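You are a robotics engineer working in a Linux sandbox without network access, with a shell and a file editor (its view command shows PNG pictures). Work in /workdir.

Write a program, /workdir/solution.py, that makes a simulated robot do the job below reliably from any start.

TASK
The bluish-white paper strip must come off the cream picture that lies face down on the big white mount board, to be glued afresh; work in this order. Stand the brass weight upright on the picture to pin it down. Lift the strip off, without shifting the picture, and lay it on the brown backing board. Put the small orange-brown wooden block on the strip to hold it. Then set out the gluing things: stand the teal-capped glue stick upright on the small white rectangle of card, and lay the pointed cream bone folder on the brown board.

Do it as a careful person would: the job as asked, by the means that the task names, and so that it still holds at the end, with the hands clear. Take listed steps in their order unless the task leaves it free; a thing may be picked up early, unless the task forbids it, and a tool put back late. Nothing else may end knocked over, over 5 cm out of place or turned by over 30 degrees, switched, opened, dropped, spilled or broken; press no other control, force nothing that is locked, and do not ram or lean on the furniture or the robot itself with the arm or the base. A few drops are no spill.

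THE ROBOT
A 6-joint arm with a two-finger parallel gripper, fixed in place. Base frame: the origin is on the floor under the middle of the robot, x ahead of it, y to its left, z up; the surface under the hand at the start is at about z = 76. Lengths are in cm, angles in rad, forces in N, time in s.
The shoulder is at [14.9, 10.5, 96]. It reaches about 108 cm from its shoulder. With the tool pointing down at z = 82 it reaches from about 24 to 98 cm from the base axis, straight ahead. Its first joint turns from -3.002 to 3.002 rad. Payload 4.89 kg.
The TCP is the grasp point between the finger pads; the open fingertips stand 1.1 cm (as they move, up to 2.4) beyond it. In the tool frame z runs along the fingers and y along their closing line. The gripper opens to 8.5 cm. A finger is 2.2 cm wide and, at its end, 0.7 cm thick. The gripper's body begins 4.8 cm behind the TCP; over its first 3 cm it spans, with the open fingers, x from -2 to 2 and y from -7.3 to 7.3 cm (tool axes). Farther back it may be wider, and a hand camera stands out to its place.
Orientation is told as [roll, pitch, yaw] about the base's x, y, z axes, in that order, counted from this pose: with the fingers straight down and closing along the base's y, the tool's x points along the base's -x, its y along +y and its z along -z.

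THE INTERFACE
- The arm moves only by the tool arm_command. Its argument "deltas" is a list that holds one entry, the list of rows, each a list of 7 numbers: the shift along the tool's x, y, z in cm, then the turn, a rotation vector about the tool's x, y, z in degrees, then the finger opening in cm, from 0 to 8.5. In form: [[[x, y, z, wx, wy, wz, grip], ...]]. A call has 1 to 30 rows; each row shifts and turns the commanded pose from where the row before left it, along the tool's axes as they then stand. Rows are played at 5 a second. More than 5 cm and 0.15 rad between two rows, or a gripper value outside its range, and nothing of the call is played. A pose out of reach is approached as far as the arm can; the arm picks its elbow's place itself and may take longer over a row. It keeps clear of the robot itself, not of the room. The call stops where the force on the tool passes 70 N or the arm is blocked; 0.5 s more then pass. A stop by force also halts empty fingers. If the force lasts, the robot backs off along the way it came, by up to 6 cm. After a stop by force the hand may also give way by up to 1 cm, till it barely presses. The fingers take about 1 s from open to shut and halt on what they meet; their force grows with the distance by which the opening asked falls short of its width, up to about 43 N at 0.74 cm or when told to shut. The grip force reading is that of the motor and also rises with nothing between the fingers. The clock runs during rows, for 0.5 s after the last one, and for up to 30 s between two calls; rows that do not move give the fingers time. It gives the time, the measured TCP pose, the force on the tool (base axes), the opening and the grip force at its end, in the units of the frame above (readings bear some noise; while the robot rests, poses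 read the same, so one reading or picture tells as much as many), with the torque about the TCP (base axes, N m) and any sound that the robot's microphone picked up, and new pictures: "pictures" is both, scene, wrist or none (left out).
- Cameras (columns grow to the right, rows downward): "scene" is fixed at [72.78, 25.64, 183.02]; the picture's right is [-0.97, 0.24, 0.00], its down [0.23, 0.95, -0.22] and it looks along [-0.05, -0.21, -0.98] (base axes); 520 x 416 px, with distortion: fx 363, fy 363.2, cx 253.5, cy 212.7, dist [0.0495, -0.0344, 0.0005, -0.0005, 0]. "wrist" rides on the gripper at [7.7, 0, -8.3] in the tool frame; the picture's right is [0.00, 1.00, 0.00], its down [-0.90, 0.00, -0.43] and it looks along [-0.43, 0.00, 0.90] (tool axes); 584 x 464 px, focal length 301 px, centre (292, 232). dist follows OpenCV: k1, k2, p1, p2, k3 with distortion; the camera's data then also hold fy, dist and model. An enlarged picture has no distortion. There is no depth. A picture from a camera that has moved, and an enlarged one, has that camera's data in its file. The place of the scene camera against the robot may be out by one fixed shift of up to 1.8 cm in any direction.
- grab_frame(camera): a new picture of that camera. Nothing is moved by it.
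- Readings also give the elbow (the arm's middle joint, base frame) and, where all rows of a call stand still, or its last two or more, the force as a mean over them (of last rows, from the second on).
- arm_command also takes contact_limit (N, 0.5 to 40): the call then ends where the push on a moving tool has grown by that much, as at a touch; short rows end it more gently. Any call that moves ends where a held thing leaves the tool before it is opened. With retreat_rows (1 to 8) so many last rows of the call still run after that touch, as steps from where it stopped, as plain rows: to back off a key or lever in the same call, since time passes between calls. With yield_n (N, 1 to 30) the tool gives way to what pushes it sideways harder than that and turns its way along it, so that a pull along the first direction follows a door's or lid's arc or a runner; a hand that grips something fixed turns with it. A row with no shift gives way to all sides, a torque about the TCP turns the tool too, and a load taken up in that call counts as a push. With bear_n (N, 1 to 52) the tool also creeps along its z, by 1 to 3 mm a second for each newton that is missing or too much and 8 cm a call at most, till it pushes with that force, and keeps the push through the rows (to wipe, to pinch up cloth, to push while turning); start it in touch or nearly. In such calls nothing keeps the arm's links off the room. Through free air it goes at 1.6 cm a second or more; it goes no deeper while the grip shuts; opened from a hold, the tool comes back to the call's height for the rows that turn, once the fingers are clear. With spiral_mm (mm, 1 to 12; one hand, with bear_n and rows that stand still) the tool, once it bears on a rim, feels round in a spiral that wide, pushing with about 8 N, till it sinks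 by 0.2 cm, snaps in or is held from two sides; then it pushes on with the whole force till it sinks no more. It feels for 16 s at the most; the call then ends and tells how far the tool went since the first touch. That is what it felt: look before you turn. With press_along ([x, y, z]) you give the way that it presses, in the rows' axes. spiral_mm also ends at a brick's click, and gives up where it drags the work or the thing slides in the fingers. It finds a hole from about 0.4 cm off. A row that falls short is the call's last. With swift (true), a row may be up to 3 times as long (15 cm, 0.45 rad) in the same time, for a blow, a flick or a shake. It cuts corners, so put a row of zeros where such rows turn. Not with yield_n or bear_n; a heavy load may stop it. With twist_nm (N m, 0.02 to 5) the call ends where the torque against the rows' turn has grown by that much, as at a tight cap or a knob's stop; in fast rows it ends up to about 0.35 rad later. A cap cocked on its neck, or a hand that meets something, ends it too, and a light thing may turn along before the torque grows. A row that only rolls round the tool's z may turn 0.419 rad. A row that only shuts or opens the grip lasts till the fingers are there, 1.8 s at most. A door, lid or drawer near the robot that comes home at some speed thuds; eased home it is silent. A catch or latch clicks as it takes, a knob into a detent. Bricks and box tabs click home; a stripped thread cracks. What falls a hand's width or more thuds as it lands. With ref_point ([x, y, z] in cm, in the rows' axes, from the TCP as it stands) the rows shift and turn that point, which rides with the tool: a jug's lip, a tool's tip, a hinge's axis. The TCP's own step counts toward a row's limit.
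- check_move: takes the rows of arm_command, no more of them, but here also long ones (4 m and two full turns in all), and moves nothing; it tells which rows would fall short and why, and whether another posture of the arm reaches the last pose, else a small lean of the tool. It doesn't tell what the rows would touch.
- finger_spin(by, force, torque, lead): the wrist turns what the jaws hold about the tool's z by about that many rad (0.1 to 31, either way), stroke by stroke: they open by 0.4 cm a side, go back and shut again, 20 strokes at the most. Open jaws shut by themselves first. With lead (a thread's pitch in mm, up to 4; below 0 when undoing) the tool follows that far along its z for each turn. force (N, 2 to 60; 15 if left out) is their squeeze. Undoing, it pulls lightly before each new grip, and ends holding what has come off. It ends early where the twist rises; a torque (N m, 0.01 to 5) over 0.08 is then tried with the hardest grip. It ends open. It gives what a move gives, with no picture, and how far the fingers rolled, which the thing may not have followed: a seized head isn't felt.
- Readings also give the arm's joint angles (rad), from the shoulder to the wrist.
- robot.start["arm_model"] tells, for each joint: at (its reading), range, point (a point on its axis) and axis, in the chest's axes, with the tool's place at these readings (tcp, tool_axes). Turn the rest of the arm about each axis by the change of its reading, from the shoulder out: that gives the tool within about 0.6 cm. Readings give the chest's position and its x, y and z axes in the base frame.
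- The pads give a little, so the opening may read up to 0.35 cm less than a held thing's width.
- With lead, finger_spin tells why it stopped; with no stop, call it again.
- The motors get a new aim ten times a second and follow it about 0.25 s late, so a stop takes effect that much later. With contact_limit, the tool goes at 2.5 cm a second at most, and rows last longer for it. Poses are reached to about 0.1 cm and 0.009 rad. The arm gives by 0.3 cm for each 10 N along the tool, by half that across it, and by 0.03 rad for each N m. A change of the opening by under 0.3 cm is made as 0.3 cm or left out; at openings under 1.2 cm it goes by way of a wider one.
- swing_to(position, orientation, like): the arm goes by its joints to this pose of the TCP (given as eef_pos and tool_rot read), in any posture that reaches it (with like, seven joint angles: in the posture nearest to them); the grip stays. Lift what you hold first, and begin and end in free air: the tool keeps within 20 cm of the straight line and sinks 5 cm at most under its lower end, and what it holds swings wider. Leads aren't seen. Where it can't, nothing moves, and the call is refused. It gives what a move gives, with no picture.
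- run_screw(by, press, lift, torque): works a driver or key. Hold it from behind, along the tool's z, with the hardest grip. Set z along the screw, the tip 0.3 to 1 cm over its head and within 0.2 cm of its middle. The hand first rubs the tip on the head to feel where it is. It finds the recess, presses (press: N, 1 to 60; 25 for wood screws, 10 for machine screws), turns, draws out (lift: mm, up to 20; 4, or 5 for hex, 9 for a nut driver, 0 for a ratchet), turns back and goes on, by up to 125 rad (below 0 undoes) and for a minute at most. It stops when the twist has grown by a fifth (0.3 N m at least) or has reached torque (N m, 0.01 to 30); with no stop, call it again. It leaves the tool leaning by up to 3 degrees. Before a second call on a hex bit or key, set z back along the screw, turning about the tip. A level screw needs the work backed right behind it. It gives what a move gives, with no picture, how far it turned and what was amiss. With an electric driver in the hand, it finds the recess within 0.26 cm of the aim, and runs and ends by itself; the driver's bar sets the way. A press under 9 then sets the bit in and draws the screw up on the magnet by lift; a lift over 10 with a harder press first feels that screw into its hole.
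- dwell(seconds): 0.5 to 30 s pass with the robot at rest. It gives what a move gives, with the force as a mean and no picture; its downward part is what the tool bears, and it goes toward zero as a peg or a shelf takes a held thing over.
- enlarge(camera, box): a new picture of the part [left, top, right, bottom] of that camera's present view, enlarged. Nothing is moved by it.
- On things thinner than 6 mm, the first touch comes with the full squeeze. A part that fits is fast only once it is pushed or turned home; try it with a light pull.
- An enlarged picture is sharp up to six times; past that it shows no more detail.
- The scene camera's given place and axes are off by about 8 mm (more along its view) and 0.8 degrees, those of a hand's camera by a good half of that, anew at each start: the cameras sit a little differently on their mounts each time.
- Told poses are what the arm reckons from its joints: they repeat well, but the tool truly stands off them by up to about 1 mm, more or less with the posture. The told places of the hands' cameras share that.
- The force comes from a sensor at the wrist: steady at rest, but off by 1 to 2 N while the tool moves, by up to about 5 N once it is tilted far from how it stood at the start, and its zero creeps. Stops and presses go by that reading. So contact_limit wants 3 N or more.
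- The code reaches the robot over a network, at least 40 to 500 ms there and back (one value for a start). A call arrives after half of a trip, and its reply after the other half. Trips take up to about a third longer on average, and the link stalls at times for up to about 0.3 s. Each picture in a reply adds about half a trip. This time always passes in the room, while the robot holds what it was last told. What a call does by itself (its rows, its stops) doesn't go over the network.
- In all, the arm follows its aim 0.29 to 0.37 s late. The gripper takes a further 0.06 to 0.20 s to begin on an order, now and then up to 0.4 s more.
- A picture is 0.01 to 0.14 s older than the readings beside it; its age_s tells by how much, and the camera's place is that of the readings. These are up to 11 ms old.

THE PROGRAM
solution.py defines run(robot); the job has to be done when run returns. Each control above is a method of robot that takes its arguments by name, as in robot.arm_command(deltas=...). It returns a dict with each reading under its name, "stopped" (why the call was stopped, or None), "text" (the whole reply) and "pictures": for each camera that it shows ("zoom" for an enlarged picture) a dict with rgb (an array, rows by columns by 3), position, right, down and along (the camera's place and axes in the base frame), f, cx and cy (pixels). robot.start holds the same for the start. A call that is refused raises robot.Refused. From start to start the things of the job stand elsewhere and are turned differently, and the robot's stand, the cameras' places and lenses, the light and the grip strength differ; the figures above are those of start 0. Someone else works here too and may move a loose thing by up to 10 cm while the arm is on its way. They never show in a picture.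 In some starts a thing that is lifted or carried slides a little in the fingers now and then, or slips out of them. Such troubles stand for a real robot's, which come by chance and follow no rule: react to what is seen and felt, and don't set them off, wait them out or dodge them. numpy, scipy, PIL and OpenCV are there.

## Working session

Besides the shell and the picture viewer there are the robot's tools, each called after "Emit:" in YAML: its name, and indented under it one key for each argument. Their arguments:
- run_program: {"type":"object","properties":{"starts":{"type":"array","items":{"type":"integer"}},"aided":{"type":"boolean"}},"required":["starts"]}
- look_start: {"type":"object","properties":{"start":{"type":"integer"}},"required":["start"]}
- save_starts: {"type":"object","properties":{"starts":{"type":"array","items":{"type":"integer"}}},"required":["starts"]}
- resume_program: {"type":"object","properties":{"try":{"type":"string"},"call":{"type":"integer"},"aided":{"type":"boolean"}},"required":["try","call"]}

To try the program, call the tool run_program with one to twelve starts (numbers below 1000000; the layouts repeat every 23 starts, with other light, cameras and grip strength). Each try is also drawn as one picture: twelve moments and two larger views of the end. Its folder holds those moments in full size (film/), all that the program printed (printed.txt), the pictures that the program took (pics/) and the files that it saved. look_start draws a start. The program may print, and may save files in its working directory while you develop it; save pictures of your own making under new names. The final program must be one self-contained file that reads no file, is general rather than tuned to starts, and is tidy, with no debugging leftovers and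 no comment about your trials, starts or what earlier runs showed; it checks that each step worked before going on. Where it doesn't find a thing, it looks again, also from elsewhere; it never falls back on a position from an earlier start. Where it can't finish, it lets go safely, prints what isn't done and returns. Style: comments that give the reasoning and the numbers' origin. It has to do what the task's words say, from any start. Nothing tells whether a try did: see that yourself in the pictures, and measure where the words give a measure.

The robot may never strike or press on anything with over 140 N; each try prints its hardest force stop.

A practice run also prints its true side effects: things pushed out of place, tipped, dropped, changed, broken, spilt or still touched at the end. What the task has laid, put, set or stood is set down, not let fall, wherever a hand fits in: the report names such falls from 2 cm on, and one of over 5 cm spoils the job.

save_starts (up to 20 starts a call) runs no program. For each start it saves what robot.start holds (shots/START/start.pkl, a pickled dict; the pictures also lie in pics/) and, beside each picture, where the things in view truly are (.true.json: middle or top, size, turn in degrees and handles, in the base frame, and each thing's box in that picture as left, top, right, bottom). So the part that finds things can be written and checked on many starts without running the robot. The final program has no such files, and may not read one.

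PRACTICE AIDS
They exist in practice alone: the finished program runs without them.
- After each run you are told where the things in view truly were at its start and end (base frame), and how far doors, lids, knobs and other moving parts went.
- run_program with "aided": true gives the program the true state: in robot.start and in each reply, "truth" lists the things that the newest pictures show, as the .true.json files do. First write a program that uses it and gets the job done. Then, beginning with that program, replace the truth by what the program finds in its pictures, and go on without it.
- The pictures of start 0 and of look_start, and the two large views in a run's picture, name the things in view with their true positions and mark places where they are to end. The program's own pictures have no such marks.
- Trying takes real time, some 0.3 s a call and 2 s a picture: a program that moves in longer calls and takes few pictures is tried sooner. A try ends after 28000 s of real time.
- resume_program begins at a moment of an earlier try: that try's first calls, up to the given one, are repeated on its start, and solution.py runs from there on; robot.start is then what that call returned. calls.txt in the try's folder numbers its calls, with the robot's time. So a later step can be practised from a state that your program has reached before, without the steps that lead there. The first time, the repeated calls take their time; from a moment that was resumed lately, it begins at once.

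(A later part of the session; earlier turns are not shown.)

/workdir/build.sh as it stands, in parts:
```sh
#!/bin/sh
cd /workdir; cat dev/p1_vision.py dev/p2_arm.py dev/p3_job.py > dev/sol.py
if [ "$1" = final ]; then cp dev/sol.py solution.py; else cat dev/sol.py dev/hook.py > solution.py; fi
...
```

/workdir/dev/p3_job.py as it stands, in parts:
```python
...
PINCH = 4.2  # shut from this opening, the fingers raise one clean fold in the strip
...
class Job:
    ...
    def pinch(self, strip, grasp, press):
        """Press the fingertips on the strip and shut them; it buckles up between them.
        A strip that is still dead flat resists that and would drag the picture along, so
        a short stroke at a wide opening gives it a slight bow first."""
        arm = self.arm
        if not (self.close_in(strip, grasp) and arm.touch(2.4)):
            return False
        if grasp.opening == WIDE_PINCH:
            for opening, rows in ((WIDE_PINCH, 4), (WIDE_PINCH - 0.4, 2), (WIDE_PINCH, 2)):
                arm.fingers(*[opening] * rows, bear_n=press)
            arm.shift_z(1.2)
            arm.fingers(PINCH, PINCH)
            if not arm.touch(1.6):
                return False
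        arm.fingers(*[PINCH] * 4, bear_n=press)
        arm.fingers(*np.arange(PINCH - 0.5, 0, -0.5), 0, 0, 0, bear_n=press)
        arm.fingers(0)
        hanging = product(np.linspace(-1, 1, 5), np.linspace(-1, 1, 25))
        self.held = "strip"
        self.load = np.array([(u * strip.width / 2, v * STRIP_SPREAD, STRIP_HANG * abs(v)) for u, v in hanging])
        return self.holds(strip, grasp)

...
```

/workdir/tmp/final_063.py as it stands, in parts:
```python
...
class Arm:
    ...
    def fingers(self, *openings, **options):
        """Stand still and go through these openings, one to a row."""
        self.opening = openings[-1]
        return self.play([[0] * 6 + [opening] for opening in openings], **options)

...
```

```bash
cd /workdir && cat > solution.py <<'E'
import numpy as np
def show(tag, r):
    T = {t['name']: t for t in r.get('truth') or []}
    s = T.get("picture's paper strip"); b = T.get('watercolour picture')
    print(tag, r['t'], r['eef_pos'], 'F', r['ft_force'], 'w', r['width'], r['gripper_force'], (r['stopped'] or '')[:60],
          s and (s['own_corners'][::2], s['top_z']), b and (b['own_corners'][::2], b['top_z']))
def run(robot):
    show('start', robot.start)
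    rows = [[0]*6+[float(w)] for w in [*np.linspace(4.2, 0, 9)[1:], 0, 0]]
    show('shut', robot.arm_command(deltas=[rows], pictures='none', bear_n=4))
    show('hold', robot.arm_command(deltas=[[[0]*7]], pictures='none'))
    show('lift', robot.arm_command(deltas=[[[0,0,-0.8,0,0,0,0]]*16], pictures='wrist'))
E
grep -h -B1 "^carry *board" runs/0[34]*/log.txt runs/055*/log.txt 2>/dev/null | grep " n1 " | sed 's/.* w \([0-9.]*\) gf \([0-9.]*\).*/\1 \2/' | awk '$1<1{printf "%s/%d ", $1,$2}'
```

```text
0.17/12 0.15/14 0.17/43 0.17/12 0.16/33 0.16/20 0.15/8 0.15/7 0.17/25 0.15/14 0.2/1 0.15/16 0.16/14 0.17/13 0.15/32 0.15/28 0.2/6 0.16/20 0.16/21 0.24/6 0.15/26 0.15/9 0.16/20 0.15/8 0.15/12 0.25/9 0.16/20 0.15/10 0.15/12 0.15/10 0.15/17 0.16/15 0.16/19 0.17/18 0.15/13 0.17/15 0.17/11 0.15/9 0.16/15 0.16/9 0.15/19 0.16/24 0.16/16 0.16/11 0.15/20 0.15/8 0.16/18 0.17/6 0.16/13 0.16/15 0.17/6 0.15/18 0.15/22 0.15/15 0.17/3 0.15/32 0.16/17 
```

Emit:
resume_program:
  try: "064_start4042"
  call: 53
  aided: true

```text
start 4042: the program ran to its end; ended at 123 s after 3 calls; force stops 0; side effects: strip is still touched; picture: runs/066_start4042/film.png
truly, at the start (base frame, cm): brass paper weight middle [74.8, -10.0, 78.2], turned 89.0 degrees; watercolour picture middle [92.5, -27.0, 76.1], its own corners [[101.3, -40.8, 76.2], [100.2, -12.6, 76.2], [83.8, -13.2, 76.2], [84.9, -41.5, 76.2]], 100% lying open; picture's paper strip middle [85.7, -27.5, 76.2], its own corners [[89.2, -42.1, 76.3], [86.9, -12.5, 76.3], [82.2, -12.8, 76.2], [84.5, -42.5, 76.2]], 100% lying open; brown backing board middle [95.1, 18.6, 76.1], turned 88.0 degrees; pine offcut middle [72.7, -26.2, 76.7], turned -35.0 degrees; glue stick middle [61.5, -16.5, 80.8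], turned -77.0 degrees; mount board offcut middle [50.8, -42.0, 76.1], turned 101.0 degrees; bone folder middle [74.1, -38.9, 76.3], turned -73.0 degrees; green pencil middle [54.5, -11.5, 76.4], turned 74.0 degrees
truly, at the end (base frame, cm): brass paper weight middle [92.1, -19.7, 78.2], turned 89.0 degrees; watercolour picture middle [92.6, -27.0, 76.1], its own corners [[101.5, -40.8, 76.2], [100.1, -12.5, 76.2], [83.7, -13.3, 76.2], [85.1, -41.5, 76.2]], 100% lying open; picture's paper strip middle [85.7, -27.0, 84.9], its own corners [[88.4, -34.5, 78.0], [87.3, -17.4, 81.1], [82.8, -18.4, 80.3], [83.8, -34.9, 78.1]], 61% lying open; brown backing board middle [95.1, 18.6, 76.1], turned 88.0 degrees; pine offcut middle [72.7, -26.2, 76.7], turned -35.0 degrees; glue stick middle [61.5, -16.5, 80.8], turned -77.0 degrees; mount board offcut middle [50.8, -42.0, 76.1], turned 101.0 degrees; bone folder middle [74.1, -38.9, 76.3], turned -73.0 degrees; white mount board middle [92.4, -26.8, 76.1], turned 92.0 degrees; aluminium ruler middle [72.8, -53.3, 76.4], turned 92.0 degrees; opened tape roll middle [87.9, -61.4, 77.5], turned 90.0 degrees; green pencil middle [54.5, -11.5, 76.4], turned 74.0 degrees; left turn button middle [64.7, 3.1, 79.2], turned to 0.0 degrees (shut 0.0, open 90.0)
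truly, parts that move: left turn button turns from 0 (shut) to 90 (open) degrees: 0 at the start, 0 to 0 on the way, 0 at the end; near turn button turns from 0 (shut) to 90 (open) degrees: 0 at the start, 0 to 0 on the way, 0 at the end; far turn button turns from 0 (shut) to 90 (open) degrees: 0 at the start, 0 to 0 on the way, 0 at the end; right turn button turns from 0 (shut) to 90 (open) degrees: 0 at the start, 0 to 0 on the way, 0 at the end
start 111.6 [85.84, -27.15, 78.5] F [-1.4, 1.2, 4.0] w 4.19 0.5  ([[89.3, -42.1, 76.3], [82.3, -12.9, 76.3]], 76.3) ([[101.5, -40.8, 76.2], [83.7, -13.3, 76.2]], 76.2)
shut 116.8 [85.81, -27.11, 78.69] F [-1.3, 1.8, 4.2] w 0.15 27.8  ([[89.0, -40.2, 76.2], [82.6, -15.0, 76.3]], 77.8) ([[101.5, -40.7, 76.2], [83.7, -13.3, 76.2]], 76.2)
hold 118.1 [85.81, -27.11, 78.69] F [-1.3, 1.8, 4.1] w 0.15 27.8  ([[89.0, -40.2, 76.2], [82.6, -15.0, 76.3]], 77.8) ([[101.5, -40.7, 76.2], [83.7, -13.3, 76.2]], 76.2)
lift 122.3 [85.77, -27.17, 91.3] F [-0.9, 0.4, -0.5] w 0.15 27.5  ([[88.4, -34.5, 78.0], [82.9, -18.4, 80.2]], 90.4) ([[101.5, -40.8, 76.2], [83.7, -13.3, 76.2]], 76.2)
```

```bash
cd /workdir && cat > solution.py <<'E'
import numpy as np
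def show(tag, r):
    T = {t['name']: t for t in r.get('truth') or []}
    s = T.get("picture's paper strip"); b = T.get('watercolour picture')
    print(tag, r['eef_pos'], 'F', r['ft_force'], 'T', r['ft_torque'][:2], 'w', r['width'], (r['stopped'] or '')[:10],
          s and ([c[:2] for c in s['own_corners'][::2]], s['top_z']), b and [c[:2] for c in b['own_corners'][::2]])
def run(robot):
    show('start', robot.start)
    def f(tag, ws, **k): show(tag, robot.arm_command(deltas=[[[0]*6+[float(w)] for w in ws]], pictures='none', **k))
    f('press', [6.2]*4, bear_n=4); f('bow', [5.8]*2, bear_n=4); f('back', [6.2]*2, bear_n=4)
    show('up', robot.arm_command(deltas=[[[0,0,-1.2,0,0,0,6.2]]], pictures='none'))
E
```

```text
(no output)
```

Emit:
resume_program:
  try: "064_start4042"
  call: 46
  aided: true

```text
start 4042: the program ran to its end; ended at 105 s after 4 calls; force stops 0; side effects: none; picture: runs/067_start4042/film.png
truly, at the start (base frame, cm): brass paper weight middle [74.8, -10.0, 78.2], turned 89.0 degrees; watercolour picture middle [92.5, -27.0, 76.1], its own corners [[101.3, -40.8, 76.2], [100.2, -12.6, 76.2], [83.8, -13.2, 76.2], [84.9, -41.5, 76.2]], 100% lying open; picture's paper strip middle [85.7, -27.5, 76.2], its own corners [[89.2, -42.1, 76.3], [86.9, -12.5, 76.3], [82.2, -12.8, 76.2], [84.5, -42.5, 76.2]], 100% lying open; brown backing board middle [95.1, 18.6, 76.1], turned 88.0 degrees; pine offcut middle [72.7, -26.2, 76.7], turned -35.0 degrees; glue stick middle [61.5, -16.5, 80.8], turned -77.0 degrees; mount board offcut middle [50.8, -42.0, 76.1], turned 101.0 degrees; bone folder middle [74.1, -38.9, 76.3], turned -73.0 degrees; green pencil middle [54.5, -11.5, 76.4], turned 74.0 degrees
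truly, at the end (base frame, cm): brass paper weight middle [92.1, -19.7, 78.2], turned 89.0 degrees; watercolour picture middle [92.6, -27.0, 76.1], its own corners [[101.5, -40.8, 76.2], [100.1, -12.5, 76.2], [83.7, -13.3, 76.2], [85.1, -41.5, 76.2]], 100% lying open; picture's paper strip middle [85.8, -27.5, 76.2], its own corners [[89.3, -42.1, 76.3], [86.9, -12.5, 76.3], [82.3, -12.9, 76.3], [84.6, -42.5, 76.2]], 100% lying open; brown backing board middle [95.1, 18.6, 76.1], turned 88.0 degrees; pine offcut middle [72.7, -26.2, 76.7], turned -35.0 degrees; glue stick middle [61.5, -16.5, 80.8], turned -77.0 degrees; mount board offcut middle [50.8, -42.0, 76.1], turned 101.0 degrees; bone folder middle [74.1, -38.9, 76.3], turned -73.0 degrees; white mount board middle [92.4, -26.8, 76.1], turned 92.0 degrees; eraser middle [85.7, -52.5, 76.9], turned 33.0 degrees; aluminium ruler middle [72.8, -53.3, 76.4], turned 92.0 degrees; third length of tape middle [88.6, -59.2, 77.5], its own corners [[90.1, -60.1, 76.1], [87.0, -59.0, 76.1], [86.9, -59.1, 79.0], [90.0, -60.0, 79.0]], 18% lying open; second length of tape middle [85.9, -60.4, 77.5], its own corners [[86.9, -59.0, 76.1], [85.5, -62.2, 76.1], [85.5, -61.8, 79.0], [86.9, -59.1, 79.0]], 19% lying open; opened tape roll middle [87.9, -61.4, 77.5], turned 90.0 degrees; green pencil middle [54.5, -11.5, 76.4], turned 74.0 degrees; left turn button middle [64.7, 3.1, 79.2], turned to 0.0 degrees (shut 0.0, open 90.0)
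truly, parts that move: left turn button turns from 0 (shut) to 90 (open) degrees: 0 at the start, 0 to 0 on the way, 0 at the end; near turn button turns from 0 (shut) to 90 (open) degrees: 0 at the start, 0 to 0 on the way, 0 at the end; far turn button turns from 0 (shut) to 90 (open) degrees: 0 at the start, 0 to 0 on the way, 0 at the end; right turn button turns from 0 (shut) to 90 (open) degrees: 0 at the start, 0 to 0 on the way, 0 at the end
start [85.79, -27.11, 78.12] F [0.1, 0.2, 0.8] T [-0.02, 0.0] w 6.23 stopped in ([[89.2, -42.1], [82.2, -12.9]], 76.3) [[101.5, -40.8], [83.7, -13.3]]
press [85.8, -27.12, 78.11] F [-0.8, 0.8, 4.2] T [-0.03, 0.03] w 6.23  ([[89.2, -42.1], [82.2, -12.9]], 76.3) [[101.5, -40.8], [83.7, -13.3]]
bow [85.82, -27.13, 78.2] F [-0.2, 0.7, 4.0] T [-0.05, 0.01] w 5.8  ([[89.2, -41.9], [82.3, -13.1]], 77.2) [[101.5, -40.8], [83.7, -13.3]]
back [85.82, -27.17, 78.11] F [-0.3, 0.5, 4.2] T [-0.05, 0.01] w 6.2  ([[89.3, -42.1], [82.3, -12.9]], 76.4) [[101.5, -40.8], [83.7, -13.3]]
up [85.81, -27.15, 79.07] F [-0.9, 1.1, -0.4] T [-0.19, -0.15] w 6.2  ([[89.3, -42.1], [82.3, -12.9]], 76.3) [[101.5, -40.8], [83.7, -13.3]]
```

```bash
cd /workdir && cat > solution.py <<'E'
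import numpy as np
def show(tag, r):
    T = {t['name']: t for t in r.get('truth') or []}
    s = T.get("brass paper weight"); b = T.get('watercolour picture')
    print(tag, r['eef_pos'], r['tool_rot'], 'F', r['ft_force'], 'w', r['width'], r['gripper_force'], (r['stopped'] or '')[:20],
          s and (s['centre'], s['yaw'], s['tilt']), b and [c for c in b['own_corners'][::2]])
def run(robot):
    show('start', robot.start)
    def f(tag, ws, **k): show(tag, robot.arm_command(deltas=[[[0]*6+[float(w)] for w in ws]], pictures='none', **k))
    w = robot.start['width']
    f('hold', [0]); f('ease', np.repeat([w-0.4, w, w+0.4], 2)); f('open', [6.8]*2)
    show('up', robot.arm_command(deltas=[[[0,0,-1.8,0,0,0,6.8]]*3], pictures='none'))
E
```

```text
(no output)
```

Emit:
resume_program:
  try: "064_start4042"
  call: 32
  aided: true

```text
start 4042: the program ran to its end; ended at 72 s after 4 calls; force stops 0; side effects: none; picture: runs/068_start4042/film.png
truly, at the start (base frame, cm): brass paper weight middle [74.8, -10.0, 78.2], turned 89.0 degrees; watercolour picture middle [92.5, -27.0, 76.1], its own corners [[101.3, -40.8, 76.2], [100.2, -12.6, 76.2], [83.8, -13.2, 76.2], [84.9, -41.5, 76.2]], 100% lying open; picture's paper strip middle [85.7, -27.5, 76.2], its own corners [[89.2, -42.1, 76.3], [86.9, -12.5, 76.3], [82.2, -12.8, 76.2], [84.5, -42.5, 76.2]], 100% lying open; brown backing board middle [95.1, 18.6, 76.1], turned 88.0 degrees; pine offcut middle [72.7, -26.2, 76.7], turned -35.0 degrees; glue stick middle [61.5, -16.5, 80.8], turned -77.0 degrees; mount board offcut middle [50.8, -42.0, 76.1], turned 101.0 degrees; bone folder middle [74.1, -38.9, 76.3], turned -73.0 degrees; green pencil middle [54.5, -11.5, 76.4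], turned 74.0 degrees
truly, at the end (base frame, cm): brass paper weight middle [92.1, -19.7, 78.2], turned 88.0 degrees; watercolour picture middle [92.6, -27.0, 76.1], its own corners [[101.3, -40.8, 76.2], [100.2, -12.5, 76.2], [83.8, -13.2, 76.2], [85.0, -41.5, 76.2]], 100% lying open; picture's paper strip middle [85.9, -27.6, 76.2], its own corners [[89.6, -42.1, 76.3], [86.8, -12.6, 76.3], [82.1, -13.0, 76.3], [84.9, -42.6, 76.2]], 100% lying open; brown backing board middle [95.1, 18.6, 76.1], turned 88.0 degrees; pine offcut middle [72.7, -26.2, 76.7], turned -35.0 degrees; glue stick middle [61.5, -16.5, 80.8], turned -77.0 degrees; mount board offcut middle [50.8, -42.0, 76.1], turned 101.0 degrees; bone folder middle [74.1, -38.9, 76.3], turned -73.0 degrees; white mount board middle [92.4, -26.8, 76.1], turned 92.0 degrees; eraser middle [85.7, -52.5, 76.9], turned 33.0 degrees; left turn button middle [64.7, 3.1, 79.2], turned to 0.0 degrees (shut 0.0, open 90.0); green pencil middle [54.5, -11.5, 76.4], turned 74.0 degrees; aluminium ruler middle [72.8, -53.3, 76.4], turned 92.0 degrees; third length of tape middle [88.6, -59.2, 77.5], its own corners [[90.1, -60.1, 76.1], [87.0, -59.0, 76.1], [86.9, -59.1, 79.0], [90.0, -60.0, 79.0]], 18% lying open; second length of tape middle [85.9, -60.4, 77.5], its own corners [[86.9, -59.0, 76.1], [85.5, -62.2, 76.1], [85.5, -61.8, 79.0], [86.9, -59.1, 79.0]], 19% lying open; opened tape roll middle [87.9, -61.4, 77.5], turned 90.0 degrees
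truly, parts that move: left turn button turns from 0 (shut) to 90 (open) degrees: 0 at the start, 0 to 0 on the way, 0 at the end; near turn button turns from 0 (shut) to 90 (open) degrees: 0 at the start, 0 to 0 on the way, 0 at the end; far turn button turns from 0 (shut) to 90 (open) degrees: 0 at the start, 0 to 0 on the way, 0 at the end
start [92.29, -19.69, 78.9] [0.0, 0.004, -0.262] F [-0.5, 0.5, -0.2] w 5.42 0.1  ([92.1, -19.7, 78.2], 89.0, 0) [[101.4, -40.8, 76.2], [83.7, -13.3, 76.2]]
hold [92.27, -19.68, 78.9] [0.0, 0.004, -0.26] F [-0.9, 0.6, 0.1] w 4.99 31.6  ([92.1, -19.7, 78.2], 89.0, 0) [[101.3, -40.9, 76.2], [83.8, -13.2, 76.2]]
ease [92.27, -19.68, 78.9] [0.0, 0.004, -0.26] F [-0.6, 0.5, -0.1] w 5.83 0.1  ([92.1, -19.7, 78.2], 88.0, 0) [[101.3, -40.8, 76.2], [83.8, -13.2, 76.2]]
open [92.27, -19.67, 78.9] [0.0, 0.004, -0.26] F [-0.7, 0.7, -0.3] w 6.85 0.0  ([92.1, -19.7, 78.2], 88.0, 0) [[101.3, -40.8, 76.2], [83.8, -13.2, 76.2]]
up [92.26, -19.66, 84.31] [0.0, 0.004, -0.26] F [-0.6, 0.4, -0.1] w 6.85 0.0  ([92.1, -19.7, 78.2], 88.0, 0) [[101.3, -40.8, 76.2], [83.8, -13.2, 76.2]]
```

```bash
cd /workdir && python3 - <<'E'
p='dev/p3_job.py'; s=open(p).read()
old='''        arm.fingers(*np.arange(PINCH - 0.5, 0, -0.5), 0, 0, 0, bear_n=press)
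'''
new='''        # Even steps, since the gripper may leave out a last one of under 0.3 cm.
        arm.fingers(*np.linspace(PINCH, 0, 9)[1:], 0, 0, bear_n=press)
'''
assert old in s
open(p,'w').write(s.replace(old,new))
E
./build.sh final; diff tmp/final_063.py solution.py; md5sum solution.py; cp solution.py tmp/final_069.py
```

```text
1282c1282,1283
<         arm.fingers(*np.arange(PINCH - 0.5, 0, -0.5), 0, 0, 0, bear_n=press)
---
>         # Even steps, since the gripper may leave out a last one of under 0.3 cm.
>         arm.fingers(*np.linspace(PINCH, 0, 9)[1:], 0, 0, bear_n=press)
9bc0f9964d1e0febd9d81bd6171e39ed  solution.py
```

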